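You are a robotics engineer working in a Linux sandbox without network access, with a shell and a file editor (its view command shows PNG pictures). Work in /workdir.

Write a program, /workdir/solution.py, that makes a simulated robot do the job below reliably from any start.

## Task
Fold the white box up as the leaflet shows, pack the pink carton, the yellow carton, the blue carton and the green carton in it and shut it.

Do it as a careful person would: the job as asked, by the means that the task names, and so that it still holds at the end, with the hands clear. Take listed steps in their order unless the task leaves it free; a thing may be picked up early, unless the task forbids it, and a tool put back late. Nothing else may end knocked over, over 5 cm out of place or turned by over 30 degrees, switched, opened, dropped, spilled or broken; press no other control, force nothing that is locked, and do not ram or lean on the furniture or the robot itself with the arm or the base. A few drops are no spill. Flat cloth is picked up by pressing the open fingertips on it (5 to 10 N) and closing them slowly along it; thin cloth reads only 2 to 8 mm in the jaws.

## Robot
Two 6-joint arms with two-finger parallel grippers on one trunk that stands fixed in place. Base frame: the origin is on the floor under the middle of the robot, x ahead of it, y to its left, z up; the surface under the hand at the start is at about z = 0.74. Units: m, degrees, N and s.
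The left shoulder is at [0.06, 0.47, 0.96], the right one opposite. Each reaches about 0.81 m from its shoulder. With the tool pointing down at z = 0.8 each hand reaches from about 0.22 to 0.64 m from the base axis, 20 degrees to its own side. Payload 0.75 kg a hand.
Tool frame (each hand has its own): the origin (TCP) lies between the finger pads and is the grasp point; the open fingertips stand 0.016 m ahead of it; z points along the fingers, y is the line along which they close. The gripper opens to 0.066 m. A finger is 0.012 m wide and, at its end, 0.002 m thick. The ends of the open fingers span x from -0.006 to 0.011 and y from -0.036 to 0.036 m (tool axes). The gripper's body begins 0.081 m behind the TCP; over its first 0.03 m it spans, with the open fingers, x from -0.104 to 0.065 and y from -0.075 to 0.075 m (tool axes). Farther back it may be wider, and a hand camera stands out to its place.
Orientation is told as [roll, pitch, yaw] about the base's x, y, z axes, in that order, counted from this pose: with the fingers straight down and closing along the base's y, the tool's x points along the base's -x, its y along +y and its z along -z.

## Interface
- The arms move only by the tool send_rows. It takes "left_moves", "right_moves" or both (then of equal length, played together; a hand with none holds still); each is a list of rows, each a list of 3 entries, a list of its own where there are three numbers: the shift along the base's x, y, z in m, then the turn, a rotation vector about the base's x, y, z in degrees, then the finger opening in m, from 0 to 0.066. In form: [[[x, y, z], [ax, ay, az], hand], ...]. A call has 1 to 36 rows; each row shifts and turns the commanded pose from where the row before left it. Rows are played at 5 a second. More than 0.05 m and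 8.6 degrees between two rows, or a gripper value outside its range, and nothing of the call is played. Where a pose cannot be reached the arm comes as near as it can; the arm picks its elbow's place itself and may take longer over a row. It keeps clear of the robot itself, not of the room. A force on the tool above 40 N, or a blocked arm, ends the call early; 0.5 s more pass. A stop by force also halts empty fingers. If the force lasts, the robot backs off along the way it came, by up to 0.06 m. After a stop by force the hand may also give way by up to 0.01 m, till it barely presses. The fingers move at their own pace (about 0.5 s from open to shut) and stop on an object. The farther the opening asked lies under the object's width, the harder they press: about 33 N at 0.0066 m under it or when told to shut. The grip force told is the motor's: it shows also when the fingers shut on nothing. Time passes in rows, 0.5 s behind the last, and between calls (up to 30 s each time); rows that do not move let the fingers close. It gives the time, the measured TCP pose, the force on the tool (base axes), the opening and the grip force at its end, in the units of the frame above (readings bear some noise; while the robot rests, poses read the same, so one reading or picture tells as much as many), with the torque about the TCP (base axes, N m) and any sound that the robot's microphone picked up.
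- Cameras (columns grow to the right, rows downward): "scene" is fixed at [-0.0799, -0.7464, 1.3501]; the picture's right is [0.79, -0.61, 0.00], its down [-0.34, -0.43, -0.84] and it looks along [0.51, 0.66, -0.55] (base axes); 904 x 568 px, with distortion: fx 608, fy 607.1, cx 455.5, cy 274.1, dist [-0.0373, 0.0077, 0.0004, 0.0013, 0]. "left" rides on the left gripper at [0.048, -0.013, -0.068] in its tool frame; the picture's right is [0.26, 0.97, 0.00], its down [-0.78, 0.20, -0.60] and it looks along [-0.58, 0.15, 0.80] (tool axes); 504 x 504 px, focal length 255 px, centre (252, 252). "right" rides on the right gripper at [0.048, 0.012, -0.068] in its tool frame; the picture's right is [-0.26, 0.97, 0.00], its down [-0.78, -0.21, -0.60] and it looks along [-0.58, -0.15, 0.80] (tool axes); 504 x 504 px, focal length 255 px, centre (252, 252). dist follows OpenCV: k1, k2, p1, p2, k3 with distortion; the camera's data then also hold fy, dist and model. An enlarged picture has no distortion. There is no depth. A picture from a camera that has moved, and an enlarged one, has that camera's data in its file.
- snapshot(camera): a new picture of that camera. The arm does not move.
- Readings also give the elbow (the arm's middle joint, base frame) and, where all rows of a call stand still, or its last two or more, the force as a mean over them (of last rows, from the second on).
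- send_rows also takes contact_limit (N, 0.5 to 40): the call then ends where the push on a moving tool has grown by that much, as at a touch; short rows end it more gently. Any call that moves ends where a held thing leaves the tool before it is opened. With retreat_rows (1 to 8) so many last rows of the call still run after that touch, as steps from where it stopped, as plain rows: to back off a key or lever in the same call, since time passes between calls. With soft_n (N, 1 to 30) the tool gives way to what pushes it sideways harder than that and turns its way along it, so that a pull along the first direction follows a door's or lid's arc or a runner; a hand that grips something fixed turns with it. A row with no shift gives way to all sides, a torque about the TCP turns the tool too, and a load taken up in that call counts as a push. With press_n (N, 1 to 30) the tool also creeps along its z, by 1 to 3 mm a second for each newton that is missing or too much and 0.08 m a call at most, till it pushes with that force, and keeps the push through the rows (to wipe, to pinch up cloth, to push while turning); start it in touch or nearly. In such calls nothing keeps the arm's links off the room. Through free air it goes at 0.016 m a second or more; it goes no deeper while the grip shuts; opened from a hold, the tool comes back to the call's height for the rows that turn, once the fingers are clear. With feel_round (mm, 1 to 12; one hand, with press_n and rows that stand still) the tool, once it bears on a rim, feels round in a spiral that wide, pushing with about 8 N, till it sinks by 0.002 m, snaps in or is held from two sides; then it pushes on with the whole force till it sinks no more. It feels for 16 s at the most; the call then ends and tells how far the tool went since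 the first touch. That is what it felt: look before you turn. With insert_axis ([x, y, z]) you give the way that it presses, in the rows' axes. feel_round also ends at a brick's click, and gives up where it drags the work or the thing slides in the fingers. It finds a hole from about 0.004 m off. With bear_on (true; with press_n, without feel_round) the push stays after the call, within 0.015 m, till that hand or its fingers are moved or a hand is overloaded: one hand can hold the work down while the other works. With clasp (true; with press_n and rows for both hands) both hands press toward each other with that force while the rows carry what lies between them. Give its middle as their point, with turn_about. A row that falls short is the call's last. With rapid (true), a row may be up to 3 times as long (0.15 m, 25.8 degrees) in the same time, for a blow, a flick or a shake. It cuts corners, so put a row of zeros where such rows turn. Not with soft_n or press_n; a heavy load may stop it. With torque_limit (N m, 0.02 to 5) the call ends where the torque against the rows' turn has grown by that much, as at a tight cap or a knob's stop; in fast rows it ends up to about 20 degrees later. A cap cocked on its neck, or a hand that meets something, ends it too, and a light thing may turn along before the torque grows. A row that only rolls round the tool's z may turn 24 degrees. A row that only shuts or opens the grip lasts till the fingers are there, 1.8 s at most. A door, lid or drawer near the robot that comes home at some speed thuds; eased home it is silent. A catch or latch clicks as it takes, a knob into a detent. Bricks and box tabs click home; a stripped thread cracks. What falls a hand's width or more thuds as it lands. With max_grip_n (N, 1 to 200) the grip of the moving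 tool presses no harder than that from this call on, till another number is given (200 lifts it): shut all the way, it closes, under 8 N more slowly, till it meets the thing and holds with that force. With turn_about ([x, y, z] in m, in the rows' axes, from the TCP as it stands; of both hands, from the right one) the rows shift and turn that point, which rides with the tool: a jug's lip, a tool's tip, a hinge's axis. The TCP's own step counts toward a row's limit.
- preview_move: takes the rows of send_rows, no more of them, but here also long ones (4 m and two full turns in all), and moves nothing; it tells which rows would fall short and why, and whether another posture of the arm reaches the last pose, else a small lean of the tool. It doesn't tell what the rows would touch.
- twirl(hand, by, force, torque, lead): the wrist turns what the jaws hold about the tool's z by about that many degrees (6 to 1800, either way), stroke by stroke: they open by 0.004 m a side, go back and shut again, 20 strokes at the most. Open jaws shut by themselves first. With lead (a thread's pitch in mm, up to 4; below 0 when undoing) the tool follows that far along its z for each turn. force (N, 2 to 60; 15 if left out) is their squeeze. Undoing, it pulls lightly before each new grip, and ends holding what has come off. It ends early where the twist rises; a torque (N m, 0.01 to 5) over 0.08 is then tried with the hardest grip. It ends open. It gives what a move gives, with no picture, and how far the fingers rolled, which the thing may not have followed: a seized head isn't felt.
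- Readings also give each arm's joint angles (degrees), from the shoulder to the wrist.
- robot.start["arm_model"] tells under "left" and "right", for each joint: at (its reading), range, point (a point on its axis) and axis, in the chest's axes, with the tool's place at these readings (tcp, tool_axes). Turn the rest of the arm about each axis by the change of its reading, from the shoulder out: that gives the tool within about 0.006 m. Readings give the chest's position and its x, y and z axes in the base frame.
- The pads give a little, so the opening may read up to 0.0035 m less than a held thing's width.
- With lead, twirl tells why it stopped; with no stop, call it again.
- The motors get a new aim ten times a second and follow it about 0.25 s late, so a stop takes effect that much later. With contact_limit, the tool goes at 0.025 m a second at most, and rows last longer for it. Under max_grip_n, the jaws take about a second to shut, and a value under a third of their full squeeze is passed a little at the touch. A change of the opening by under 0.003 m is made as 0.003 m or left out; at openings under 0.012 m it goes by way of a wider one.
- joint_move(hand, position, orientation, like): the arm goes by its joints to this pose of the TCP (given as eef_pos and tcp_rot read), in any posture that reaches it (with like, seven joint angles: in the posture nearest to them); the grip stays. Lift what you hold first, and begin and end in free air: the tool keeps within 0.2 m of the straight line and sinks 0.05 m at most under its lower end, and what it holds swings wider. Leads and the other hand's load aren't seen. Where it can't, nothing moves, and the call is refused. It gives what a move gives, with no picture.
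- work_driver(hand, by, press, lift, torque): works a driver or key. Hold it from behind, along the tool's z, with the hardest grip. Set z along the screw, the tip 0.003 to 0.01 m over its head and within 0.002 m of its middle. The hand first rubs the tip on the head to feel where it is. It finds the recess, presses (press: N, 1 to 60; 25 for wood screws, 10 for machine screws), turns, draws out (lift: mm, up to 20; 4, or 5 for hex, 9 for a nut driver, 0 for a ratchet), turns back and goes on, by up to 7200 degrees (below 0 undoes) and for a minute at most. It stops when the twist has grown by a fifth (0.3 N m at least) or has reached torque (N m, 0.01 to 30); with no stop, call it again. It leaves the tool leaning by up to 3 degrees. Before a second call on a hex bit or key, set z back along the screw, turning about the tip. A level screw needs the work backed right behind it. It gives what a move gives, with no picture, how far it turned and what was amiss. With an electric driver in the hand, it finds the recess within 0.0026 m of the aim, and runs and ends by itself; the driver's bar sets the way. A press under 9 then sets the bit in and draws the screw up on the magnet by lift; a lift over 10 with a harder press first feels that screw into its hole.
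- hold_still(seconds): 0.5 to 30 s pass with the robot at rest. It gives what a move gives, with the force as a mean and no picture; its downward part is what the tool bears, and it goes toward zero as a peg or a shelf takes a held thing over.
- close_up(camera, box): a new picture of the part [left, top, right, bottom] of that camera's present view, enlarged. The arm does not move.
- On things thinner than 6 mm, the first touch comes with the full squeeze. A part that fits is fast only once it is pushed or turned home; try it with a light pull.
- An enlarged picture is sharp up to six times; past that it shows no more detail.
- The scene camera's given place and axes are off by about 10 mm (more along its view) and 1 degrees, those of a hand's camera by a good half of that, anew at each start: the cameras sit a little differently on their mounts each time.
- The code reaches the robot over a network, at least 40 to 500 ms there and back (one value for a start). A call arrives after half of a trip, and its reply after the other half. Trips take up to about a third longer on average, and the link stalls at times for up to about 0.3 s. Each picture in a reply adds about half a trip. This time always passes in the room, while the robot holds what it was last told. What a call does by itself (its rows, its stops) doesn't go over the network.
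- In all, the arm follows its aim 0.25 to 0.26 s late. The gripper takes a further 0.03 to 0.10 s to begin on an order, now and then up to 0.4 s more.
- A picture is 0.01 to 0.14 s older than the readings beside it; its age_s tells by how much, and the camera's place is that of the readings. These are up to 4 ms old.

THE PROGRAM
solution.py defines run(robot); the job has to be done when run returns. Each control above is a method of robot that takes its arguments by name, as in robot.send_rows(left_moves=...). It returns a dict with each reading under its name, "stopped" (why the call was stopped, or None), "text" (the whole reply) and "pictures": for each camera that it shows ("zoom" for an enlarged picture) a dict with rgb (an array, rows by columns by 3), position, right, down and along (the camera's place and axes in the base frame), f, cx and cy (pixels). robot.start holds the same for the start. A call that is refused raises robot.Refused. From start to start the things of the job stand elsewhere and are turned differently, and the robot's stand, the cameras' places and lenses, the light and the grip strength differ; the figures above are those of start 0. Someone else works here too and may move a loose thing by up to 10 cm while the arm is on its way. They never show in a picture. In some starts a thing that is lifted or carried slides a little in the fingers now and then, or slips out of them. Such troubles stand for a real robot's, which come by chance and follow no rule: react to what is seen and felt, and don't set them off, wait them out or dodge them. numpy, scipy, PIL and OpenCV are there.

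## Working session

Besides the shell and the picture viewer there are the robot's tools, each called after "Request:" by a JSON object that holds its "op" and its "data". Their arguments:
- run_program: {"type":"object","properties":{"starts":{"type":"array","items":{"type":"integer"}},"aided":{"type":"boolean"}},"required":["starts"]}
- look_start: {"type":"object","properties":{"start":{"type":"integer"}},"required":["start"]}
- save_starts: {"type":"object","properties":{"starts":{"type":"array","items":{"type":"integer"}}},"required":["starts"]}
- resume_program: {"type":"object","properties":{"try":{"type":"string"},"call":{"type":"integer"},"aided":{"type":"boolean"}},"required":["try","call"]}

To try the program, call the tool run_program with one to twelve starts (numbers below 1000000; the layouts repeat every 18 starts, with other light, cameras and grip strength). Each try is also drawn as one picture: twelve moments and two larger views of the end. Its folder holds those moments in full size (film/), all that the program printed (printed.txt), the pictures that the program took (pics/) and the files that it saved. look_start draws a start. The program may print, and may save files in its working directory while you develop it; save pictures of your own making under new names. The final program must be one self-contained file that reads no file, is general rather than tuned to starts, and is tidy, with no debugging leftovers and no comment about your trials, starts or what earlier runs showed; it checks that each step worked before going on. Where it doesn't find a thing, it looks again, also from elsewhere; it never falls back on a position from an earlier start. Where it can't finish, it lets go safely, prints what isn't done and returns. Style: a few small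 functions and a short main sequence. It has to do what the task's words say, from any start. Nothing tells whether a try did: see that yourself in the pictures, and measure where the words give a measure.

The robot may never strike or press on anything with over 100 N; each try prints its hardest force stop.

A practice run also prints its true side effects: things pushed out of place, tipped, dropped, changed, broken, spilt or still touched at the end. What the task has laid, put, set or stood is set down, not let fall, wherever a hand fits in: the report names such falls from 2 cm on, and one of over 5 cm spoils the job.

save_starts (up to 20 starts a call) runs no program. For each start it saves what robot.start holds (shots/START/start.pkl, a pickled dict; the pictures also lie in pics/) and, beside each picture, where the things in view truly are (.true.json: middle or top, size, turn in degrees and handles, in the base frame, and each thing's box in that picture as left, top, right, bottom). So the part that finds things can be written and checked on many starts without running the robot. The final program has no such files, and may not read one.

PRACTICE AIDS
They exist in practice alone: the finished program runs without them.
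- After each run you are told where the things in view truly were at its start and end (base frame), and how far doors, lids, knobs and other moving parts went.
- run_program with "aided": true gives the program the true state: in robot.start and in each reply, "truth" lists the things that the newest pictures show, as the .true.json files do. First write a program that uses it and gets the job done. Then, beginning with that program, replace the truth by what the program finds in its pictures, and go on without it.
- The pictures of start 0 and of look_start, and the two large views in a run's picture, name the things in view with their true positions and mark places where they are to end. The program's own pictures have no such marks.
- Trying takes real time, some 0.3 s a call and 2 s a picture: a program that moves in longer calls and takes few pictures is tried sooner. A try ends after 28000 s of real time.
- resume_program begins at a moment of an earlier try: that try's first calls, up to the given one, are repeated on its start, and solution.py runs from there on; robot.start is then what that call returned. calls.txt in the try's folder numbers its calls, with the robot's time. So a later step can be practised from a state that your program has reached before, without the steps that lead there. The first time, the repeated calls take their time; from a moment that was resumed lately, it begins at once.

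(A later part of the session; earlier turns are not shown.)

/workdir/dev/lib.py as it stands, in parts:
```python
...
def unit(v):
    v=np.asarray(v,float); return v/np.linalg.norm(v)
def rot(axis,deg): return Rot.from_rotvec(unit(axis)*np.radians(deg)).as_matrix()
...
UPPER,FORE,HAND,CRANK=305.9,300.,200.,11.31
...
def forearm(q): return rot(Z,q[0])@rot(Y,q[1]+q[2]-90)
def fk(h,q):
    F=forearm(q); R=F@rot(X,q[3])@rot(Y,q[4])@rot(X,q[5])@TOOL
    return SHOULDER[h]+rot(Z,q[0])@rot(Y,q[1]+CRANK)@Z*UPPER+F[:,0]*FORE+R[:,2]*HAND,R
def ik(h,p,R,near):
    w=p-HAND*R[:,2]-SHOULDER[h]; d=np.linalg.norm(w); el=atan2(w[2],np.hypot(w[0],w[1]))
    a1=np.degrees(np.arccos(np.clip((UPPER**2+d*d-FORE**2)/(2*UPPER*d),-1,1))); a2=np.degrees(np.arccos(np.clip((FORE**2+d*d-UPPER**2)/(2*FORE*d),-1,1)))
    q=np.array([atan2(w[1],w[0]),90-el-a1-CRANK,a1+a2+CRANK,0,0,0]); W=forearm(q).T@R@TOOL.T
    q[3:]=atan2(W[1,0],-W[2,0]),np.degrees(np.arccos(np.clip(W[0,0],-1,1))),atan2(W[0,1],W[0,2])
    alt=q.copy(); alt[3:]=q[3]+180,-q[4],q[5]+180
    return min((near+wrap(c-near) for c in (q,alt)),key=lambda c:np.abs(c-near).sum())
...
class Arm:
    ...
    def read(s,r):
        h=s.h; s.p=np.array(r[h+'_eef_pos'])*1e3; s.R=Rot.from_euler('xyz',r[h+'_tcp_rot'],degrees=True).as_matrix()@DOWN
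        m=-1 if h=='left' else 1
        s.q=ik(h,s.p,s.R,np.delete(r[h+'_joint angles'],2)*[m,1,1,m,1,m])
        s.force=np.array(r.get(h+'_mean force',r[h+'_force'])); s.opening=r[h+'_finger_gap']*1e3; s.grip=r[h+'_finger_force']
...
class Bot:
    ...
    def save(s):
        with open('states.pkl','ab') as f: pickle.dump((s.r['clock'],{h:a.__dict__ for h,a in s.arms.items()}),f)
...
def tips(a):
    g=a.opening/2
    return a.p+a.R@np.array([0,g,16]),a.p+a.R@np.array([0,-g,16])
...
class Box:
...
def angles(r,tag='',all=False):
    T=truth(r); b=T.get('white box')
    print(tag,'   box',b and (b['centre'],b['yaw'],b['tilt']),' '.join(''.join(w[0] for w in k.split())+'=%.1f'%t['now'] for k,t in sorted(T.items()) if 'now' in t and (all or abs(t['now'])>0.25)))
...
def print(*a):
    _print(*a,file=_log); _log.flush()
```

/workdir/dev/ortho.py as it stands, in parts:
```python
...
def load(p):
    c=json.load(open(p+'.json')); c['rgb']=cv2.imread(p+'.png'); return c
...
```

View /workdir/pics/s.png

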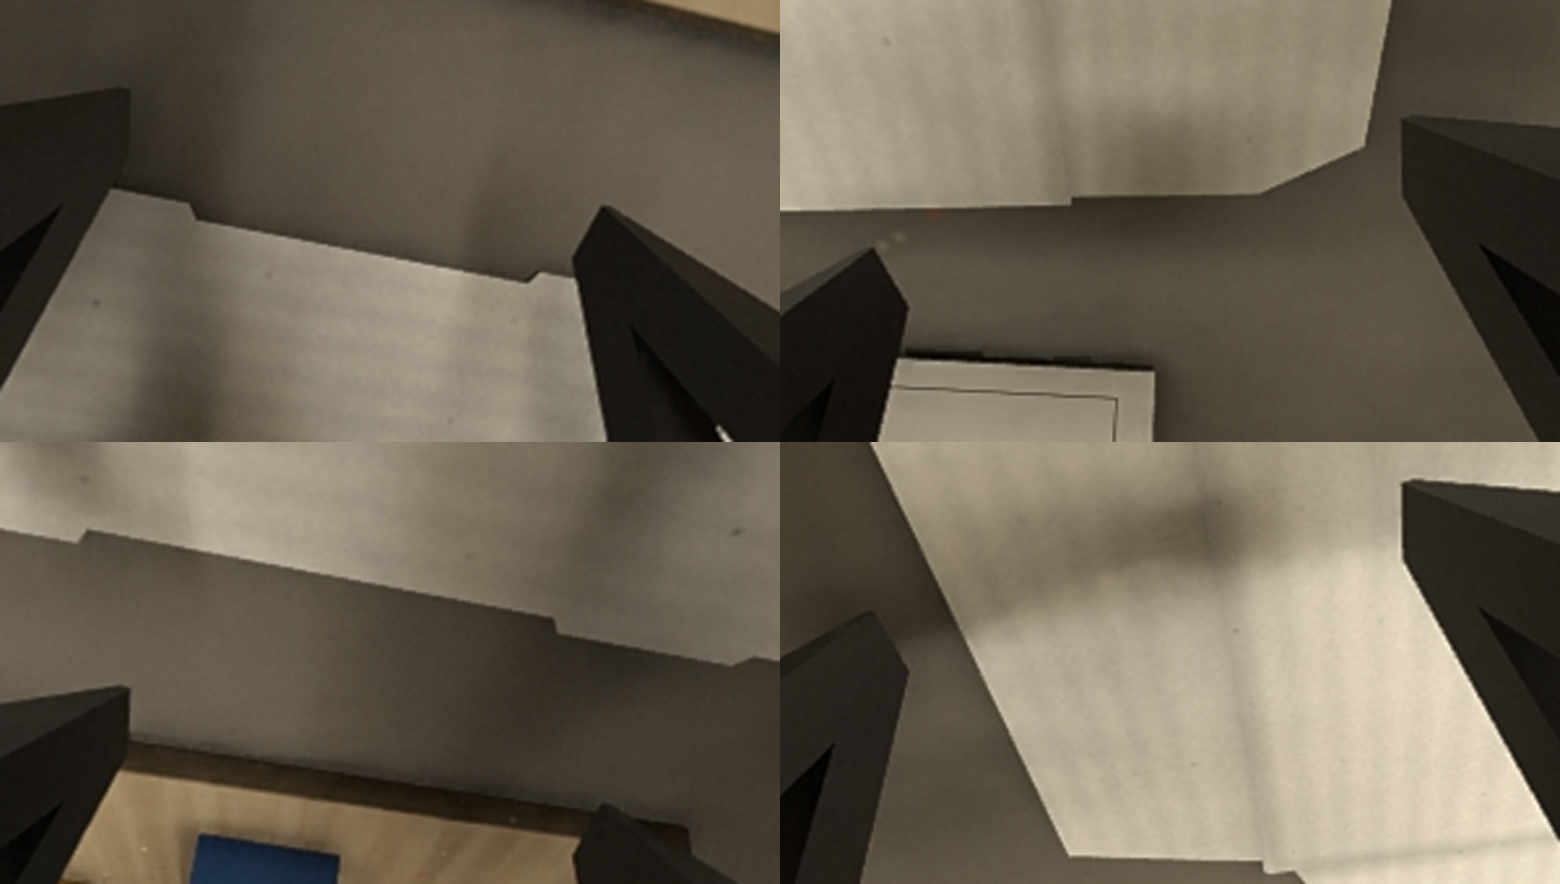

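```bash
cd /workdir; cat > dev/vis.py <<'E'
import cv2
from scipy.ndimage import map_coordinates
HALF_T=1.5
def mirrored(half): return half+[(-x,y) for x,y in half[::-1]]
def make_panels():
    """Name: parent, a point of the crease, the way from the crease into the panel, outline in the flat blank."""
    P={'base':(None,(0,0),(0,1),mirrored([(96.5,-81.5),(96.5,81.5)])),
       'front wall':('base',(0,-81.5),(0,-1),mirrored([(96.5,-135),(96.5,-81.5)])),
       'wall top':('front wall',(0,-135),(0,-1),mirrored([(93,-141.5),(93,-135)])),
       'inner wall':('wall top',(0,-141.5),(0,-1),mirrored([(90,-193.5),(93,-141.5)])),
       'back wall':('base',(0,81.5),(0,1),mirrored([(96.5,81.5),(96.5,135)])),
       'lid':('back wall',(0,135),(0,1),mirrored([(92.2,135),(92.2,287.5)])),
       'lid flap':('lid',(0,287.5),(0,1),mirrored([(85.5,287.5),(74,331.5)]))}
    for hand,k in (('left',-1),('right',1)):
        def put(name,parent,at,out,outline):
            P[hand+' '+name]=(parent,(k*at[0],at[1]),(k*out[0],out[1]),[(k*x,y) for x,y in outline][::k])
        put('side','base',(96.5,0),(1,0),[(96.5,-78),(149.5,-78),(149.5,78),(96.5,78)])
        put('front ear',hand+' side',(123,-78),(0,-1),[(98.5,-137),(138,-137),(148,-117),(148,-78),(98.5,-78)])
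        put('back ear',hand+' side',(123,78),(0,1),[(98.5,78),(148,78),(148,117),(138,137),(98.5,137)])
        put('lid wing','lid',(92.2,210),(1,0),[(92.2,139),(112,149),(128,167),(137,190),(137,264),(92.2,281)])
    return P
PANELS=make_panels(); NAMES=list(PANELS)
def inside(outline,xy,margin=0.0):
    a=np.array(outline,float); e=np.roll(a,-1,0)-a; n=np.stack([e[:,1],-e[:,0]],1)/np.linalg.norm(e,axis=1)[:,None]
    return (xy@n.T-(a*n).sum(1)<margin).all(-1)
def rim(outline,pitch):
    a=np.array(outline,float); out=[]
    for p,q in zip(a,np.roll(a,-1,0)):
        L=np.linalg.norm(q-p); t=(q-p)/L; k=int(L/pitch)
        out+=[[*(p+(q-p)*(i+.5)/k),t[1],-t[0]] for i in range(k)]
    return np.array(out).reshape(-1,4)
def make_edges():
    rows=[]
    for i,name in enumerate(NAMES):
        r=rim(PANELS[name][3],5); out=r[:,:2]+r[:,2:]
        r=r[~np.any([inside(p[3],out) for p in PANELS.values()],0)]
        if name=='inner wall':
            tab=(r[:,3]<-.9)&(abs(abs(r[:,0])-53)<18); r[tab,1]-=3
        if name=='base':
            r=np.array([[k*x,y,0,n] for k in (1,-1) for x in np.arange(38,70,5) for y,n in ((-76.5,1),(-72.5,-1))])
        rows+=[[i,*e] for e in r]
    rows=np.array(rows); flat=np.zeros((len(rows),1))
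    return rows[:,0].astype(int),np.hstack([rows[:,1:3],flat]),np.hstack([rows[:,3:],flat])
EDGE_OF,EDGE_AT,EDGE_OUT=make_edges()
def panel_frames(R,c,angles):
    """Rotation and shift that take each panel's middle plane from the flat blank to its place."""
    F={'base':(R,c+R[:,2]*HALF_T)}
    for name in NAMES[1:]:
        parent,at,out,_=PANELS[name]; Rp,cp=F[parent]; H=rot([out[1],-out[0],0],angles.get(name,0)); at=np.array([*at,0])
        F[name]=(Rp@H,cp+Rp@(at-H@at))
    return np.array([F[n][0] for n in NAMES]),np.array([F[n][1] for n in NAMES])
def edge_points(Rs,cs,eye):
    face=np.sign(((eye-cs)*Rs[:,:,2]).sum(1))[:,None]*Rs[:,:,2]*HALF_T
    return np.einsum('nij,nj->ni',Rs[EDGE_OF],EDGE_AT)+(cs+face)[EDGE_OF]
def unhidden(Rs,cs,eye,P):
    seen=np.ones(len(P),bool)
    for i,name in enumerate(NAMES):
        e=(eye-cs[i])@Rs[i]; p=(P-cs[i])@Rs[i]; t=e[2]/(e[2]-p[:,2]+1e-9)
        seen&=~((EDGE_OF!=i)&(t>0)&(t<1)&inside(PANELS[name][3],(e+(p-e)*t[:,None])[:,:2],1.5))
    return seen
def pixels(cam,P):
    R,eye,f,centre=cam; d=(P-eye)@R
    return centre+f*d[...,:2]/np.maximum(d[...,2:],1)
def camera_of(pic):
    return np.column_stack([pic['right'],pic['down'],pic['along']]),np.array(pic['position'])*1e3,pic['f'],np.array([pic['cx'],pic['cy']])-.5
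def shade(pic,blur=0.8):
    return cv2.GaussianBlur(np.log(pic['rgb'].astype(np.float32).mean(2)+25),(0,0),blur)
def find_steps(img,uv,n,reach):
    """Offset along n to the best step from bright to dark, and its height."""
    s=np.arange(-reach-1,reach+1.1,0.5); at=uv[:,None]+n[:,None]*s[:,None]
    v=map_coordinates(img,[at[...,1],at[...,0]],order=1,mode='nearest'); g=v[:,:-4]-v[:,4:]; s=s[2:-2]
    k=np.clip((g*np.exp(-.5*(s/reach)**2)).argmax(1),1,len(s)-2); i=np.arange(len(k)); a,b,c=g[i,k-1],g[i,k],g[i,k+1]
    return s[k]+np.clip(0.25*(a-c)/np.minimum(a-2*b+c,-1e-6),-.5,.5),b
E
cat > dev/an3.py <<'E'
import sys; sys.path.insert(0,'/workdir/dev')
exec(open('/workdir/dev/lib.py').read().split("_log=open")[0]); exec(open('/workdir/dev/vis.py').read())
D=pickle.load(open('/workdir/runs/023_start2/data.pkl','rb'))
for h in ('right','left'):
    ims=np.array([d['pic']['rgb'].mean(2) for d in D if d['h']==h]); m=ims.max(0)
    cv2.imwrite('/workdir/pics/m_%s.png'%h,m)
    mask=(m<70).astype(np.uint8); cs,_=cv2.findContours(mask,cv2.RETR_EXTERNAL,cv2.CHAIN_APPROX_NONE)
    d=[d for d in D if d['h']==h][0]; R,eye,f,c=camera_of(d['pic']); print(h,f,c,d['R'].T@(eye-d['p']),d['gap']); np.set_printoptions(precision=4); print(d['R'].T@R); np.set_printoptions(precision=1)
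    for k in cs:
        if cv2.contourArea(k)>2000: print(cv2.approxPolyDP(k,1.5,True)[:,0].tolist())
    print(pixels((R,eye,f,c),np.array([d['p']+d['R']@np.array([x,y,16]) for y in (-33,33) for x in (6,-6)])).tolist())
cv2.imwrite('/workdir/pics/s.png',np.hstack([cv2.imread('/workdir/pics/m_%s.png'%h) for h in ('right','left')]))
E
python3 dev/an3.py
```

```text
right 255.4 [251.5 251.5] [ 47.2  12.5 -68. ] 65.9
[[-0.2554 -0.7764 -0.5762]
 [ 0.9668 -0.2046 -0.1529]
 [ 0.0009 -0.5961  0.8029]]
[[145, 226], [0, 303], [50, 276], [54, 277], [55, 275], [58, 278], [58, 275], [56, 275], [58, 272], [64, 274], [60, 275], [60, 279], [56, 282], [50, 282], [47, 291], [43, 289], [45, 286], [42, 287], [42, 293], [38, 293], [38, 297], [34, 296], [34, 293], [32, 298], [29, 296], [25, 298], [24, 306], [21, 305], [20, 308], [18, 305], [8, 310], [6, 308], [10, 310], [9, 315], [6, 312], [0, 316], [0, 402], [97, 306], [99, 307], [35, 417], [22, 443], [0, 498], [0, 503], [98, 503], [158, 249]]
[[350, 176], [350, 205], [503, 481], [503, 188]]
[[164.69339882836817, 228.75341529608562], [177.8559069450086, 252.89500263254791], [339.79001816257085, 186.98369183450185], [341.60521797695145, 216.73076405255335]]
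left 255.4 [251.5 251.5] [ 48.5 -11.8 -68.2] 65.9
[[ 0.2558 -0.7769 -0.5753]
 [ 0.9667  0.2048  0.1532]
 [-0.0012 -0.5954  0.8034]]
[[341, 240], [331, 258], [377, 503], [466, 503], [460, 492], [436, 422], [384, 324], [386, 322], [466, 416], [503, 435], [503, 338], [356, 247]]
[[158, 195], [0, 219], [0, 503], [3, 502], [12, 488], [155, 225], [158, 216]]
[[161.13650407801785, 189.81080954960925], [159.46365002883775, 219.1341094337625], [335.0833903810622, 231.0184284722474], [322.22421666145914, 254.85212709639873]][ WARN:0@0.183] global loadsave.cpp:1063 imwrite_ Unsupported depth image for selected encoder is fallbacked to CV_8U.
```

View /workdir/pics/s.png

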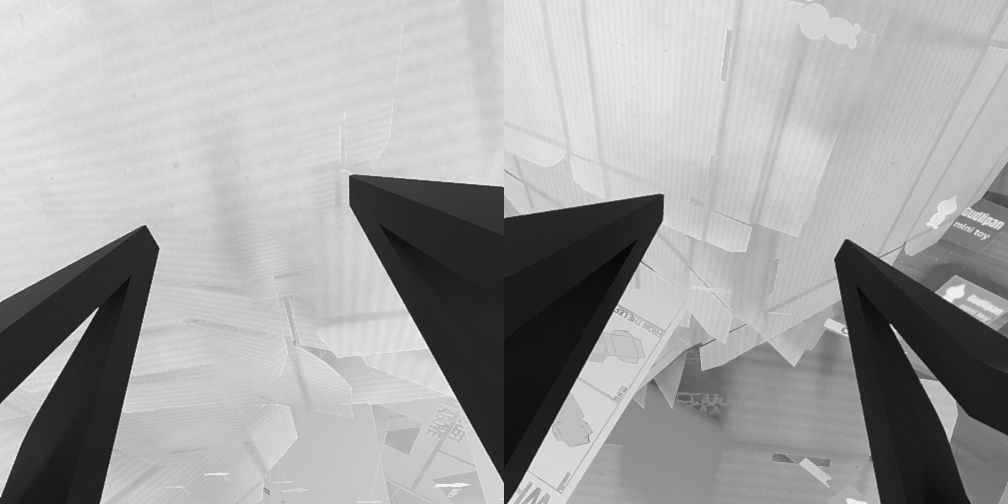

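```bash
cd /workdir; cat > dev/an4.py <<'E'
exec(open('/workdir/dev/lib.py').read().split("_log=open")[0]); exec(open('/workdir/dev/vis.py').read())
# silhouettes as seen by the right camera; the left picture is mirrored
T=[np.array([[100,250],[145,226],[158,249],[146,300.]]),np.array([[380,259],[350,205],[350,176],[410,180.7]])]
def samples(poly):
    U=[];N=[];I=[]
    for i,(p,q) in enumerate(zip(poly[:-1],poly[1:])):
        t=unit(q-p); k=np.linspace(.15,.85,14) if i==1 else np.linspace(.1,.9,16)
        U+=list(p+(q-p)*k[:,None]); N+=[[-t[1],t[0]]]*len(k); I+=[i]*len(k)
    return np.array(U),np.array(N),np.array(I)
def corners(img,poly):
    U,N,I=samples(poly); best=[]
    sh=np.array([(x,y) for x in range(-50,51,2) for y in range(-50,51,2)])
    g=lambda k:map_coordinates(cv2.GaussianBlur(img,(0,0),1.5),[(U+N*k)[None,:,1]+sh[:,1:],(U+N*k)[None,:,0]+sh[:,:1]],order=1)
    s=np.clip(g(-4)-g(4),-.3,.3).mean(1)-0.3*g(6).mean(1); poly=poly+sh[s.argmax()]
    for reach in (6,4,3):
        U,N,I=samples(poly); d,hh=find_steps(img,U,N,reach); Q=U+N*d[:,None]; L=[]
        for i in range(3):
            vx,vy,x,y=cv2.fitLine(Q[I==i].astype(np.float32),cv2.DIST_HUBER,0,.01,.01)[:,0]; L.append(np.cross([x,y,1],[x+vx,y+vy,1]))
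        c=[np.cross(L[0],L[1]),np.cross(L[1],L[2])]; c=[k[:2]/k[2] for k in c]
        proj=lambda p,l:p-l[:2]*(l[:2]@p+l[2])/(l[:2]@l[:2])
        poly=np.array([proj(poly[0],L[0]),*c,proj(poly[3],L[2])])
    return poly
out=[]
for s in range(18):
    S=pickle.load(open(f'/workdir/shots/{s}/start.pkl','rb'))
    for h in ('right','left'):
        img=shade(S['pictures'][h]); img=img if h=='right' else img[:,::-1].copy()
        out.append(np.vstack([corners(img,t) for t in T]))
out=np.array(out); np.save('/workdir/dev/tips.npy',out)
c=out[:,[1,2,6,5]]
sep=np.linalg.norm(c[:,0]-c[:,2],axis=1); w1=np.linalg.norm(c[:,0]-c[:,1],axis=1); w2=np.linalg.norm(c[:,2]-c[:,3],axis=1)
print(sep,'\n',w1,'\n',w2); print(np.median(out,0).tolist(), np.median(out[::2],0)[[1,2,5,6]].tolist(),np.median(out[1::2],0)[[1,2,5,6]].tolist()); print(out.std(0)[[1,2,5,6]].tolist())
E
python3 dev/an4.py
```

```text
[180.7 184.2 171.5 212.9 210.2 187.8 189.  187.  181.  186.4 206.1 187.1 172.  175.  190.  157.7 188.5 196.4 159.1 190.4 181.6 183.6 180.7 194.3 183.9 164.1
 185.4 185.  181.5 183.1 177.5 160.1 171.3 200.4 191.8 213.1] 
 [24.1 25.1 22.5 28.6 28.1 24.5 24.1 24.6 23.2 23.7 27.8 25.2 22.7 22.1 25.2 21.1 24.6 25.9 20.9 25.7 24.6 25.3 24.3 23.4 24.  21.5 24.5 24.2 23.1 24.  22.7
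 21.6 24.  26.1 25.4 29.1] 
 [27.1 28.  25.5 35.1 30.8 26.1 28.7 27.7 26.1 26.7 31.6 28.4 25.8 25.  29.5 23.7 27.9 29.5 23.1 28.5 27.3 28.8 27.  56.8 27.3 23.8 27.8 27.3 25.8 26.6 26.5
 24.  26.4 29.5 28.5 33.5]
[[114.50329983107363, 250.64890284709998], [161.8637596457013, 223.0967071366825], [173.609132335319, 244.33056277349726], [162.72429321230794, 303.15699243153324], [374.06545980221847, 263.1399258858141], [343.1766119746186, 205.61452874640247], [341.706624551122, 179.02577807550955], [405.87057866178213, 184.90966542155252]] [[161.82520714574235, 224.75024136542208], [173.51198874352187, 246.44212262936753], [342.11293291466563, 206.96381586072812], [340.61784990912486, 179.51587498984105]] [[162.46682399119447, 219.19725425061444], [174.48677921074423, 240.04374451910024], [345.29977210695023, 204.04338039943173], [343.3039099152178, 176.96570016168545]]
[[11.885518174316523, 10.116393108478594], [10.978421878259184, 9.497571907949022], [13.109635447127829, 16.383021370698795], [13.078223068593948, 14.960491774141678]]
```

```bash
cd /workdir; cat >> dev/an4.py <<'E'
from scipy.optimize import least_squares
RC=np.array([[-0.2555,-0.7767,-0.5758],[0.9668,-0.2047,-0.153],[0,-0.5958,0.8031]]); eye=np.array([47.7,12.45,-68.1]); C=np.array([251.5,251.5])
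def model(g): return np.array([[g[0],-g[3],g[2]],[g[1],-g[3],g[2]],[g[0],g[3],g[2]],[g[1],g[3],g[2]]])
good=(w2<36)&(abs(w2/sep-.15)<.008); c=c[good]; print(len(c))
def res(x):
    r=[(pixels((RC@Rot.from_rotvec(np.radians(x[7+6*i:10+6*i])).as_matrix(),eye+x[4+6*i:7+6*i],255.4,C),model([*x[:3],32.95]))-c[i]).ravel()/.3 for i in range(len(c))]
    return np.concatenate(r+[(x[4:].reshape(-1,6)/[4,4,4,.4,.4,.4]).ravel()])
s=least_squares(res,np.r_[6,-6,16,33,np.zeros(6*len(c))],loss='soft_l1'); print(s.x[:4],np.std(s.fun[:8*len(c)])*.3,s.x[4:].reshape(-1,6).std(0))
# flank directions: back-project the far ends onto the finger's planes
m=np.median(out,0)
for uv,y in ((m[0],-33),(m[3],-33),(m[4],33),(m[7],33)):
    d=RC@np.r_[(uv-C)/255.4,1]; print(uv,[eye+d*(z-eye[2])/d[2] for z in (0,-5,-10)])
E
python3 dev/an4.py | tail -6
```

```text
32
[ 9.7 -0.6 16.1 48.8] 0.26594071431158695 [4.8 4.  5.6 0.1 0.1 0.3]
[114.5 250.6] [array([ 10.8, -44.3,   0. ]), array([ 13.5, -40.1,  -5. ]), array([ 16.2, -36. , -10. ])]
[162.7 303.2] [array([-16.6, -40.5,   0. ]), array([-11.8, -36.6,  -5. ]), array([ -7.1, -32.7, -10. ])]
[374.1 263.1] [array([-16.7,  38.9,   0. ]), array([-12.,  37.,  -5.]), array([ -7.2,  35. , -10. ])]
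[405.9 184.9] [array([10.2, 46.9,  0. ]), array([13. , 44.4, -5. ]), array([ 15.7,  41.8, -10. ])]
```

```bash
cd /workdir; cat >> dev/vis.py <<'E'
TIP_CORNERS=np.array([[8.8,-33,16],[-1.5,-33,16],[-1.5,33,16],[8.8,33,16]])
TIP_SHAPES=np.array([[[114.5,250.6],[161.9,223.1],[173.6,244.3],[162.7,303.2]],[[374.1,263.1],[343.2,205.6],[341.7,179],[405.9,184.9]]])
def tip_shape(img,shape):
    """Outline of one fingertip (flank, end, flank) fitted to a picture of the right hand's camera."""
    def samples():
        t=np.diff(shape,axis=0); n=np.stack([-t[:,1],t[:,0]],1)/np.linalg.norm(t,axis=1)[:,None]
        return (shape[:3,None]+t[:,None]*np.linspace(.13,.87,15)[:,None]).reshape(-1,2),np.repeat(n,15,0)
    uv,n=samples(); shifts=np.mgrid[-56:57:2,-56:57:2].reshape(2,-1).T; soft=cv2.GaussianBlur(img,(0,0),1.5)
    def level(k): return map_coordinates(soft,(uv+n*k+shifts[:,None]).T[::-1],order=1).T
    shape=shape+shifts[(np.clip(level(-4)-level(4),-.3,.3)-.3*level(6)).mean(1).argmax()]
    for reach in (6,4,3):
        uv,n=samples(); found=(uv+n*find_steps(img,uv,n,reach)[0][:,None]).reshape(3,-1,2)
        fits=[cv2.fitLine(q.astype(np.float32),cv2.DIST_HUBER,0,.01,.01)[:,0].astype(float) for q in found]
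        meet=[a[2:]+a[:2]*np.linalg.lstsq(np.column_stack([a[:2],-b[:2]]),b[2:]-a[2:],rcond=None)[0][0] for a,b in zip(fits,fits[1:])]
        ends=[f[2:]+f[:2]*((p-f[2:])@f[:2]) for f,p in ((fits[0],shape[0]),(fits[2],shape[3]))]
        shape=np.array([ends[0],*meet,ends[1]])
    return shape
def find_mount(hand,pic,p,R):
    """Where the camera sits on the hand, from the open fingertips: camera in tool axes, mask of the free picture, misfit."""
    from scipy.optimize import least_squares
    Rc,eye,f,centre=camera_of(pic); Rc,eye=R.T@Rc,(eye-p)@R; img=shade(pic); corners=TIP_CORNERS
    shapes=np.array([tip_shape(img if hand=='right' else img[:,::-1].copy(),s) for s in TIP_SHAPES])
    if hand=='left':
        shapes[...,0]=img.shape[1]-1-shapes[...,0]; corners=corners*[1,-1,1]
    fit=least_squares(lambda e:(pixels((Rc,e,f,centre),corners)-shapes[:,1:3].reshape(4,2)).ravel(),eye)
    free=np.ones(img.shape,np.uint8)
    for a,b,c,d in shapes:
        cv2.fillPoly(free,[np.int32([b+12*(a-b),b,c,c+12*(d-c)])],0)
    return (Rc,fit.x,f,centre),cv2.erode(free,np.ones((13,13),np.uint8))>0,np.abs(fit.fun).max()
def track(img,free,scene,x,spread,reaches=(24,16,10,6,4,3,3)):
    """Fit the numbers x, known to within spread, so that the card's cut edges of scene(x) lie on those of the picture."""
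    x0=x=np.array(x,float); spread=np.array(spread,float); H,W=img.shape
    def shown(x):
        cam,Rs,cs=scene(x); return pixels(cam,edge_points(Rs,cs,cam[1]))
    for reach in reaches:
        cam,Rs,cs=scene(x); P=edge_points(Rs,cs,cam[1]); uv=pixels(cam,P)
        t=pixels(cam,P+np.einsum('nij,nj->ni',Rs[EDGE_OF],np.cross(Z,EDGE_OUT)))-uv; size=np.linalg.norm(t,axis=1)+1e-9
        n=np.stack([t[:,1],-t[:,0]],1)/size[:,None]; wide=((pixels(cam,P+np.einsum('nij,nj->ni',Rs[EDGE_OF],EDGE_OUT))-uv)*n).sum(1); n*=np.sign(wide)[:,None]
        use=(uv.min(1)>4)&(uv[:,0]<W-5)&(uv[:,1]<H-5)&((P-cam[1])@cam[0][:,2]>20)&(abs(wide)>.1)&unhidden(Rs,cs,cam[1],P)
        use[use]=free[tuple(np.int32(uv[use]).T[::-1])]; k=np.flatnonzero(use)
        d,height=find_steps(img,uv[k],n[k],reach); hit=np.clip(uv[k]+n[k]*d[:,None],0,[W-1,H-1])
        w0=np.clip((height-.05)/.15,0,1)*free[tuple(np.int32(hit).T[::-1])]*np.minimum(size[k],1)
        J=np.stack([((shown(x+e*.01)-uv)[k]*n[k]).sum(1)*100 for e in np.diag(spread)],1); step=np.zeros(len(x)); noise=max(2.,reach/1.5)
        for scale in (reach,reach/2,reach/4,reach/5):
            w=w0/(1+((d-J@step)/scale)**2)**2/noise**2; A=J.T@(J*w[:,None])+np.eye(len(x))
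            step=np.linalg.solve(A,J.T@(w*d)-(x-x0)/spread)
        x=x+step*spread
    good=(abs(d-J@step)<1.5)&(height>.1)
    return x,np.sqrt(np.diag(np.linalg.inv(A)))*spread,dict(k=k,good=good,uv=shown(x)[k],off=(d-J@step)/abs(wide[k]))
E
cat > dev/an3.py <<'E'
exec(open('/workdir/dev/lib.py').read().split("_log=open")[0]); exec(open('/workdir/dev/vis.py').read())
import time
D=pickle.load(open('/workdir/runs/023_start2/data.pkl','rb')); B=Box([.368,-.145],-179); Rs,cs=panel_frames(B.R,B.c,{})
M={};tiles=[];res=[[] for _ in EDGE_OF]
for d in D:
    m=find_mount(d['h'],d['pic'],d['p'],d['R'])
    print(d['h'],m[0][1],round(m[2],2),end='; ')
    if d['h'] not in M or m[2]<M[d['h']][2]: M[d['h']]=m
print()
for i,d in enumerate(D):
    (Rc,e,f,c),free,_=M[d['h']]
    def tool(x): return d['p']+x[:3],Rot.from_rotvec(np.radians(x[3:])).as_matrix()@d['R']
    def scene(x):
        p,R=tool(x); return (R@Rc,p+R@e,f,c),Rs,cs
    t0=time.time(); x,sd,I=track(shade(d['pic']),free,scene,np.zeros(6),[6,6,6,3,3,3],(40,30,24,16,10,6,4,3,3))
    d['true']=tool(x); d['sd']=sd; d['dq']=ik(d['h'],*tool(x),d['q'])-d['q']; d['ok']=I['good'].mean()
    print(i,d['h'][0],'q',d['q'].round(),'x',x,'sd',sd,'%d/%d'%(I['good'].sum(),len(I['k'])),'dq',d['dq'])
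    im=d['pic']['rgb'][...,::-1].copy(); im[~free]//=2
    for uv,g in zip(I['uv'],I['good']): cv2.circle(im,tuple(np.int32(uv+.5).tolist()),2,(0,200,0) if g else (0,0,255),-1)
    tiles.append(cv2.resize(im,(300,300),interpolation=cv2.INTER_AREA))
    for k,o in zip(I['k'],I['off']): res[k].append(o)
print(time.time()-t0)
cv2.imwrite('/workdir/pics/s.png',np.vstack([np.hstack(tiles[i:i+5]) for i in range(0,20,5)]))
pickle.dump([{k:v for k,v in d.items() if k!='pic'} for d in D],open('/workdir/dev/cal2.pkl','wb'))
for i,n in enumerate(NAMES):
    if 'right' not in n: print(n,' '.join('(%.0f,%.0f)%.1f'%(*EDGE_AT[k,:2],np.median(res[k])) for k in np.flatnonzero(EDGE_OF==i) if res[k] and abs(np.median(res[k]))>.6))
E
python3 dev/an3.py
```

```text
right [ 41.4  12.3 -57.7] 0.54; right [ 41.1  12.5 -57.6] 2.02; right [ 41.   12.5 -57.5] 1.96; right [ 41.6  12.5 -57.5] 0.56; right [ 41.7  12.3 -57.7] 0.55; right [ 41.6  12.2 -57.8] 0.79; right [ 41.5  12.6 -57.5] 0.54; right [ 41.3  12.4 -57.4] 2.01; right [ 41.3  12.3 -57.8] 0.59; right [ 41.5  12.2 -57.7] 0.5; right [ 41.9  12.5 -57.5] 0.82; right [ 46.5   8.1 -44.6] 33.79; right [ 41.4  12.4 -57.6] 0.61; right [ 41.   12.4 -57.5] 1.93; left [ 50.3 -12.6 -63.1] 1.08; left [ 50.3 -12.7 -63.2] 1.26; left [ 49.8 -12.7 -62.9] 1.86; left [ 50.4 -12.7 -63.2] 1.49; left [ 50.3 -12.6 -63.4] 1.23; left [ 50.3 -12.6 -63.1] 1.26; 
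0 r q [ 40.  11.  93.   0.  75. 129.] x [ 0.6  2.8 -1.2 -1.9 -2.   1.3] sd [2.6 1.6 0.5 0.2 0.5 0.2] 215/215 dq [ 1.6  0.3 -0.2 -2.8 -0.4  1. ]
1 r q [ 37.  50.  66.   0.  65. 126.] x [-0.6  4.1 -0.8 -1.7 -1.8  1.7] sd [0.4 2.3 1.3 0.3 0.3 0.2] 151/155 dq [ 1.3  0.2 -0.3 -2.8 -0.3  0.8]
2 r q [ 33.  70.  25.  13. 105. 123.] x [-1.   2.1 -3.2 -2.1 -1.8  1. ] sd [0.2 0.5 0.7 0.1 0.1 0.1] 161/169 dq [ 1.2  0.   0.1 -2.7 -0.6  0.3]
3 r q [ 45.  39.  91. -40.  32. 165.] x [-2.7  8.4  0.5 -1.3 -1.2  2.1] sd [1.2 2.4 1.6 0.3 1.3 0.3] 104/117 dq [ 1.3  0.5 -0.6 -2.3  0.5  0.5]
4 r q [ 38.  51.  63.  -1.  68. -53.] x [-1.6 -1.4  2.2 -1.3 -1.5  1.4] sd [0.7 1.7 1.7 0.5 0.6 0.3] 101/101 dq [ 0.7 -1.   1.5 -2.1 -0.9  0.2]
5 r q [44. 70. 19.  1. 91. 30.] x [-1.6  1.2  3.1 -1.6 -1.3  0.3] sd [1.9 1.3 1.3 0.9 1.6 0.3] 76/80 dq [ 0.9  0.9 -2.3 -2.1  1.7  0.5]
6 r q [ 57.  25. 112.  -2.  43. 148.] x [-0.2  4.4 -0.9 -1.  -1.5  2.2] sd [1.  2.4 1.8 0.3 0.4 0.3] 138/140 dq [ 1.3  0.6 -0.9 -2.6  0.3  1. ]
7 r q [ 55.  26. 112.   3.  42. -38.] x [ 0.7 -1.9  1.4 -0.3 -1.6  2.6] sd [0.8 1.6 1.6 0.4 0.3 0.3] 110/110 dq [ 0.5 -0.6  0.8 -2.2 -0.8 -0.4]
8 r q [  5.  16. 130.   0.  33.   3.] x [ 1.8  1.7 -0.1  0.2 -0.2  2. ] sd [1.8 1.5 3.8 0.9 1.8 0.8] 57/57 dq [ 0.2  0.2 -0.3  0.3 -0.1 -2.1]
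9 r q [ 22.  22. 125. -37.  50.  49.] x [ 4.1  3.4  1.1  0.4 -0.7  2.6] sd [2.  2.5 3.3 0.8 1.6 1.3] 53/53 dq [ 0.4 -0.5  0.4 -1.2 -1.3 -0.8]
10 r q [   5.   18.  127.   -2.   37. -174.] x [ 0.1  0.8 -3.7 -0.5  0.3  2.4] sd [1.8 0.8 3.1 0.7 1.5 0.5] 59/60 dq [ 0.5  0.8 -0.2 -1.  -0.2 -1. ]
11 r q [ 14.  33.  99.  -1.  47. 104.] x [ 0.6  2.7  2.3 -0.6 -0.6  1.4] sd [1.1 2.  3.  1.5 1.1 0.7] 47/52 dq [ 0.7 -0.3  0.  -1.  -0.2 -0.1]
12 r q [ 26.  25. 122.  62.  33.  63.] x [0. 0. 0. 0. 0. 0.] sd [6. 6. 6. 3. 3. 3.] 0/0 dq [0. 0. 0. 0. 0. 0.]
13 r q [ 47.  37.  93. -13.  68. 141.] x [ 1.9 -0.2 -0.8 -1.1 -1.7  2. ] sd [1.1 4.2 0.5 0.3 0.3 0.5] 82/82 dq [ 0.9  0.   0.4 -2.5 -0.7  0.7]
14 l q [-50.  25.  80. -15.  60. -45.] x [ 3.9  2.3  0.1 -0.9  1.  -1.7] sd [2.5 1.2 1.4 0.3 0.6 0.2] 182/202 dq [ 1.3  0.4 -0.5 -2.3  0.8  3.5]
15 l q [-47.  36.  97. -41.  31. -15.] x [-2.7  3.5  1.1 -0.6 -0.7 -1. ] sd [2.1 0.2 1.  0.3 0.4 0.2] 98/106 dq [ 0.2 -0.8  1.6 -2.1 -0.7  3.4]
16 l q [-45.  38. 101. -80.  29.  23.] x [-1.5  3.2  1.5 -0.6 -1.2 -0.5] sd [1.4 0.2 0.5 0.1 0.2 0.2] 193/213 dq [ 0.1 -0.7  1.5 -2.9 -0.3  4.3]
17 l q [ -60.   71.   26.   13.  109. -148.] x [ 1.1  1.4 -0.4  0.1  1.1 -1.8] sd [4.7 3.5 3.4 2.1 1.7 1.6] 38/40 dq [0.2 0.  0.1 0.1 0.  2.2]
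18 l q [-60.  70.  26.  15. 110.  31.] x [-0.   2.8  1.   0.3  2.3 -0.9] sd [6.  1.5 4.4 1.8 0.8 0.7] 46/47 dq [ 0.5  0.9 -1.8 -0.8  1.9  2.3]
19 l q [-47.  45.  78. -40.  40. 169.] x [ 0.7  0.2 -1.5  0.4 -0.9 -1. ] sd [1.4 0.7 0.7 0.1 0.3 0.3] 176/190 dq [-0.1  0.2 -0.3  0.8 -0.   0.6]
0.027755260467529297
base 
front wall (96,-84)-0.8 (-94,-135)0.9
wall top 
inner wall (68,-196)-0.6
back wall 
lid (90,288)-0.7 (-92,138)0.8
lid flap (85,290)1.2 (84,295)1.6 (82,300)1.6 (81,305)1.8 (80,310)1.8 (78,314)1.6 (77,319)1.5 (76,324)1.5 (75,329)1.3 (-82,300)0.8 (-84,295)0.9 (-85,290)0.7
left side 
left front ear (-135,-137)1.5 (-130,-137)1.5 (-124,-137)1.6 (-118,-137)1.5 (-113,-137)1.8 (-107,-137)1.5 (-101,-137)1.5 (-98,-134)-0.6 (-98,-129)-0.9 (-98,-124)-0.9 (-98,-118)-0.9 (-98,-113)-0.9 (-98,-108)-0.9 (-98,-102)-0.9 (-98,-97)-0.8 (-98,-91)-0.7
left back ear (-101,137)1.3 (-107,137)2.3 (-113,137)1.0 (-118,137)1.0 (-124,137)1.0 (-130,137)1.0 (-135,137)1.1 (-98,81)-1.0 (-98,86)-0.8 (-98,91)-0.8 (-98,97)-0.8 (-98,102)-0.8 (-98,108)-0.8 (-98,113)-1.0 (-98,118)-1.0 (-98,124)-0.9 (-98,129)-0.9 (-98,134)-0.9
left lid wing (-95,280)-0.6 (-137,261)-0.7 (-134,181)-0.7 (-131,176)-1.2 (-129,170)-1.8 (-126,165)-2.4 (-122,160)-1.5 (-114,151)-0.6 (-105,145)0.9 (-100,143)1.2/workdir/dev/an3.py:16: RuntimeWarning: Mean of empty slice.
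  d['true']=tool(x); d['sd']=sd; d['dq']=ik(d['h'],*tool(x),d['q'])-d['q']; d['ok']=I['good'].mean()
numpy/_core/_methods.py:144: RuntimeWarning: invalid value encountered in scalar divide
  ret = ret.dtype.type(ret / rcount)
```

View /workdir/pics/s.png

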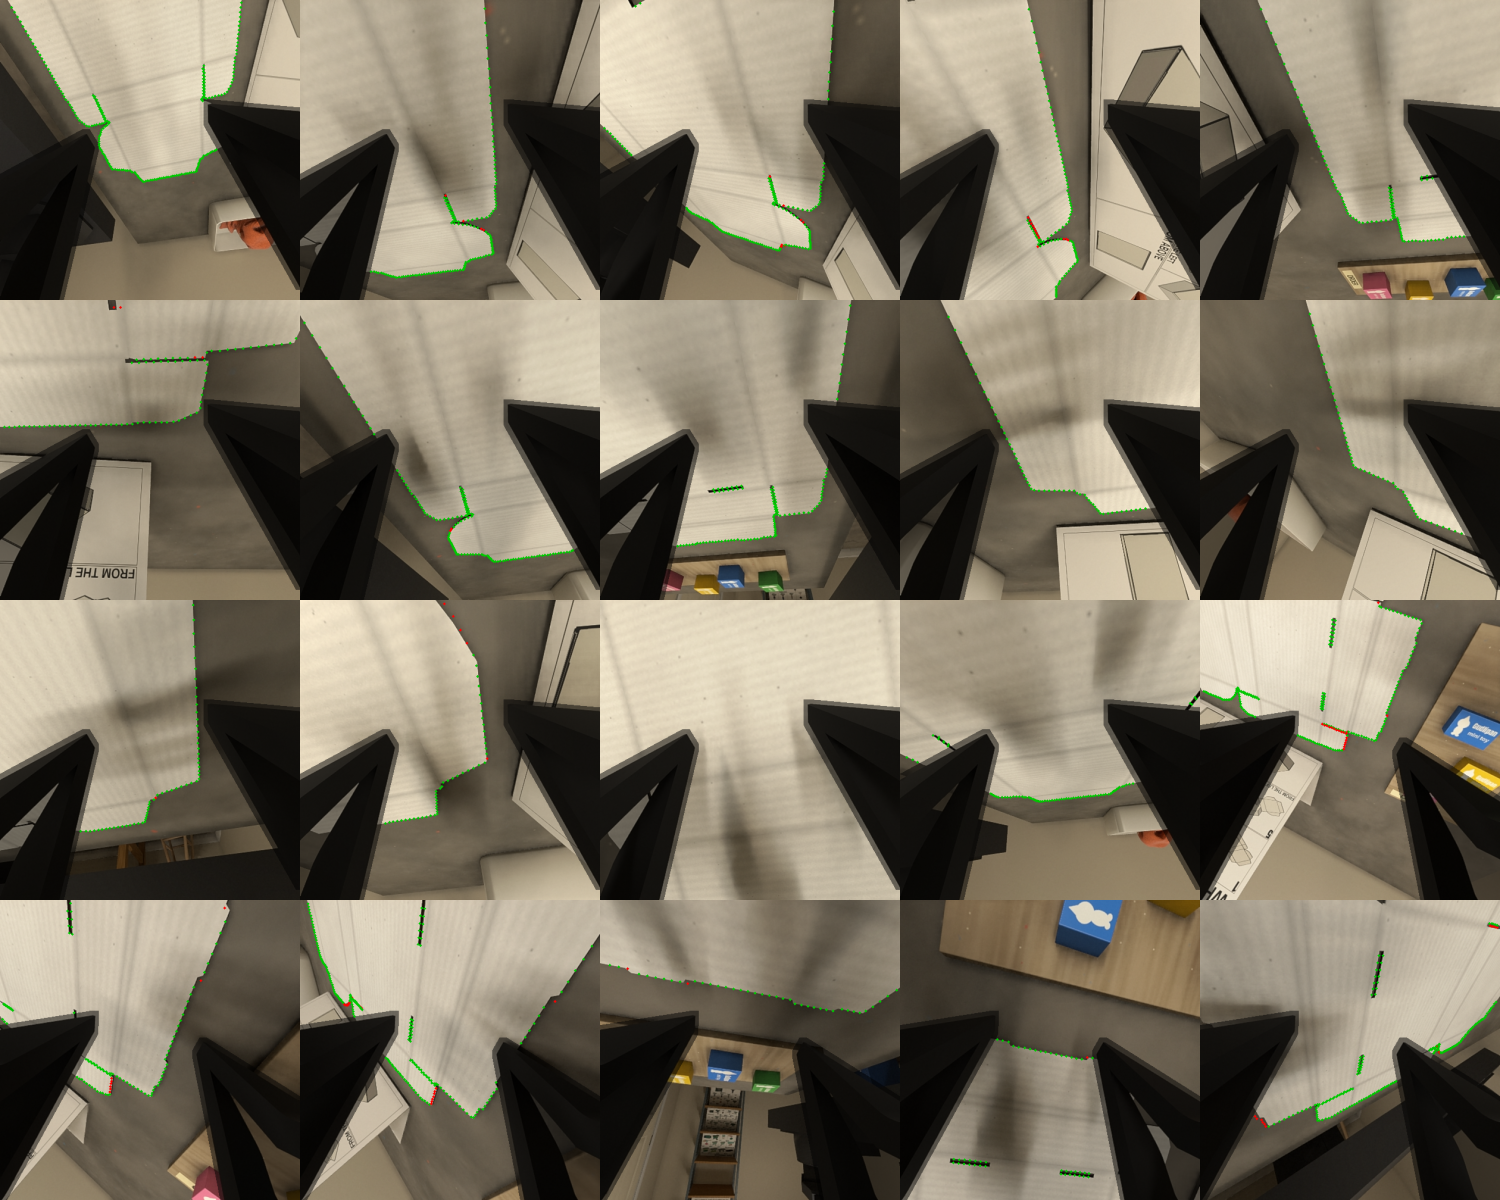

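```bash
cd /workdir; python3 - <<'E'
import re
s=open('dev/vis.py').read()
s=s.replace("[(98.5,-137),(138,-137),(148,-117),(148,-78),(98.5,-78)]","[(99.5,-138.5),(138,-138.5),(148,-117),(148,-78.5),(99.5,-78.5)]").replace("[(98.5,78),(148,78),(148,117),(138,137),(98.5,137)]","[(99.5,78.5),(148,78.5),(148,117),(138,138.5),(99.5,138.5)]")
s=s.replace("[(96.5,-78),(149.5,-78),(149.5,78),(96.5,78)]","[(96.5,-78.5),(149.5,-78.5),(149.5,78.5),(96.5,78.5)]").replace("(123,-78)","(123,-78.5)").replace("(123,78)","(123,78.5)")
s=s.replace("[(85.5,287.5),(74,331.5)]","[(86.7,287.5),(75.3,331.5)]").replace("(92.2,139),(112,149),(128,167),(137,190),(137,264)","(92.2,138),(108,145.5),(120.5,158.5),(130,174),(136.7,190),(136.7,264)")
s=s.replace("dict(k=k,good=good,","dict(k=k,good=good,hit=hit,n=n[k],wide=abs(wide[k]),")
open('dev/vis.py','w').write(s)
E
cat > dev/an5.py <<'E'
exec(open('/workdir/dev/lib.py').read().split("_log=open")[0]); exec(open('/workdir/dev/vis.py').read())
from scipy.optimize import least_squares
import sys
D=pickle.load(open('/workdir/runs/023_start2/data.pkl','rb')); B=Box([.368,-.145],-179); Rs,cs=panel_frames(B.R,B.c,{})
M={}
for d in D:
    m=find_mount(d['h'],d['pic'],d['p'],d['R'])
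    if d['h'] not in M or m[2]<M[d['h']][2]: M[d['h']]=m
for d in D:
    (Rc,e,f,c),free,_=M[d['h']]
    def scene(x):
        p,R=d['p']+x[:3],Rot.from_rotvec(np.radians(x[3:])).as_matrix()@d['R']; return (R@Rc,p+R@e,f,c),Rs,cs
    d['I']=track(shade(d['pic']),free,scene,np.zeros(6),[6,6,6,3,3,3],(40,30,24,16,10,6,4,3,3))[2]
D=[d for d in D if len(d['I']['k'])]
def torque(h,q):
    g=[]
    def U(q):
        p,R=fk(h,q); F=forearm(q); el=rot(Y,q[1]+CRANK)@Z*UPPER; w=p-HAND*R[:,2]
        return 9.8e-3*(1.6*el[2]+0.6*w[2]+0.95*(w+80*R[:,2]+R[:,0]*8)[2])
    return np.array([(U(q+e*.1)-U(q-e*.1))/np.radians(.2) for e in np.eye(6)])
for d in D: d['tau']=torque(d['h'],d['q'])
def fit(mode):
    # per arm: 6 offsets, 3 cam rot, 3 cam pos, ; box 3 + table z; sag 6; backlash 6; per picture 6
    sp=np.r_[np.tile([2,2,2,3,3,3,.6,.6,.6,.4,.4,.6],2),.5,.5,.4,.3,np.full(6,.5*(mode>0)),np.full(6,.5*(mode>1)),np.zeros(0)]+1e-6
    def pose(x,d):
        a=x[:12] if d['h']=='right' else x[12:24]; return fk(d['h'],d['q']+a[:6]-x[28:34]*d['tau']-x[34:40]*np.tanh(d['tau']/.1)),a
    def res(z,split=False):
        x=z*sp; Rs,cs=panel_frames(rot(Z,x[26])@B.R,B.c+x[[24,25,27]],{}); out=[]
        for d in D:
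            (p,R),a=pose(x,d); (Rc,e,f,c),_,_=M[d['h']]; Rn=Rot.from_rotvec(np.radians(a[6:9])).as_matrix(); tip=np.array([3.6,0,16])
            cam=(R@Rn@Rc,p+R@(tip+Rn@(e-tip)+a[9:12]),f,c); I=d['I']
            out.append(((pixels(cam,edge_points(Rs,cs,cam[1])[I['k']])-I['hit'])*I['n']).sum(1)[I['good']])
        return out if split else np.r_[np.concatenate(out)/3,z]
    s=least_squares(res,np.zeros(len(sp)),loss='soft_l1'); x=s.x*sp; np.set_printoptions(precision=2)
    print('mode',mode,'R',x[:12],'\n L',x[12:24],'\n box',x[24:28],'sag',x[28:34],'bl',x[34:40]); print(' rms',np.array([np.sqrt((r**2).mean()) for r in res(s.x,True)]))
    return res(s.x,True)
for m in (0,1,2): R=fit(m)
res=[[] for _ in EDGE_OF]
for d,r in zip(D,R):
    I=d['I']
    for k,o in zip(I['k'],I['off']): res[k].append(o)
for i,n in enumerate(NAMES):
    print(n,' '.join('(%.0f,%.0f)%.1f'%(*EDGE_AT[k,:2],np.median(res[k])) for k in np.flatnonzero(EDGE_OF==i) if res[k] and abs(np.median(res[k]))>.6),end='; ')
E
python3 dev/an5.py
```

```text
mode 0 R [ 1.07  0.11  0.02 -2.18 -0.55  0.23 -0.13 -0.57  0.02  0.11 -0.08  0.07] 
 L [ 0.39 -0.41  0.66 -0.68 -0.05  2.16  0.8   0.23  0.08  0.31 -0.04  0.93] 
 box [-0.34 -0.09  0.09  0.42] sag [ 0. -0.  0.  0. -0. -0.] bl [-0.  0.  0.  0. -0. -0.]
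 rms [0.3  0.49 0.5  0.72 1.12 1.18 0.41 0.99 1.02 0.49 0.72 1.29 0.37 0.67 0.72 0.78 0.28 0.6  0.63]
mode 1 R [ 1.03  0.32 -0.24 -2.18 -0.57  0.16 -0.22 -0.53  0.02  0.22 -0.11 -0.01] 
 L [ 0.37 -0.16  0.34 -0.69 -0.12  2.15  0.82  0.2   0.06  0.33  0.04  1.09] 
 box [-0.17 -0.32  0.11  0.07] sag [ 0.   -0.02  0.07  0.09 -0.05 -0.12] bl [-0. -0. -0.  0. -0. -0.]
 rms [0.36 0.48 0.43 0.67 1.05 1.08 0.42 1.   0.99 0.47 0.72 1.2  0.36 0.66 0.83 0.76 0.33 0.46 0.58]
mode 2 R [ 1.03  0.28 -0.23 -2.18 -0.57  0.17 -0.21 -0.53  0.02  0.24 -0.12  0.06] 
 L [ 0.37 -0.19  0.33 -0.68 -0.11  2.16  0.82  0.22  0.06  0.34  0.06  1.12] 
 box [-0.2  -0.35  0.11  0.06] sag [-0.   -0.02  0.07 -0.11  0.19 -0.01] bl [-0.    0.01  0.01  0.04 -0.05 -0.11]
 rms [0.35 0.45 0.46 0.68 1.03 1.06 0.43 0.99 1.05 0.49 0.69 1.17 0.39 0.67 0.81 0.75 0.34 0.49 0.54]
base ; front wall (96,-132)1.1 (-96,-90)0.9 (-96,-100)1.0 (-96,-106)0.9 (-96,-111)0.8 (-96,-116)0.9 (-96,-122)0.8 (-96,-127)0.9 (-96,-132)0.9 (-94,-135)0.9 (94,-135)1.0; wall top ; inner wall ; back wall ; lid (90,288)-0.7 (-92,138)0.8; lid flap ; left side ; left front ear ; left back ear (-108,138)0.9; left lid wing (-131,177)-0.8 (-128,171)-0.9 (-125,166)-0.9 (-122,161)-1.2 (-118,156)-0.8 (-105,144)-0.7 (-95,139)-1.0; right side ; right front ear (148,-81)-0.7 (100,-136)0.7; right back ear ; right lid wing (95,139)-1.3 (105,144)-0.6 (118,156)-0.8 (122,161)-0.9 (125,166)-0.7 (128,171)-0.8 (131,177)-0.8 (129,267)-0.6 (100,278)-0.7 (95,280)-1.3; 
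```

```bash
cd /workdir
python3 dev/maps2.py | tail -3; python3 - <<'E'
import json,glob
for s in (0,1,9,14):
    T={}
    for f in glob.glob(f'/workdir/shots/{s}/pics/*.true.json'):
        for t in json.load(open(f))['things']: T[t['name']]=t
    print(s,T.get('box leaflet'),T['pink carton'])
E
```

```text
0 None {'name': 'pink carton', 'centre': [0.404, 0.241, 0.76], 'size': [0.056, 0.038, 0.022], 'yaw': -72.0, 'tilt': 0, 'foot_top_z': [0.749, 0.771], 'box': [227, 142, 268, 175]}
1 None {'name': 'pink carton', 'centre': [0.499, 0.279, 0.76], 'size': [0.056, 0.038, 0.022], 'yaw': 140.0, 'tilt': 0, 'foot_top_z': [0.749, 0.771], 'box': [243, 197, 285, 238]}
9 None {'name': 'pink carton', 'centre': [0.518, 0.299, 0.76], 'size': [0.056, 0.038, 0.022], 'yaw': 118.0, 'tilt': 0, 'foot_top_z': [0.749, 0.771], 'box': [166, 157, 214, 196]}
14 {'name': 'box leaflet', 'centre': [0.595, -0.21, 0.873], 'size': [0.42, 0.193, 0.265], 'yaw': -93.0, 'tilt': 0, 'foot_top_z': [0.74, 1.005], 'box': [0, 178, 146, 460]} {'name': 'pink carton', 'centre': [0.298, 0.085, 0.76], 'size': [0.056, 0.038, 0.022], 'yaw': 6.0, 'tilt': 0, 'foot_top_z': [0.749, 0.771], 'box': [209, 43, 250, 113]}
```

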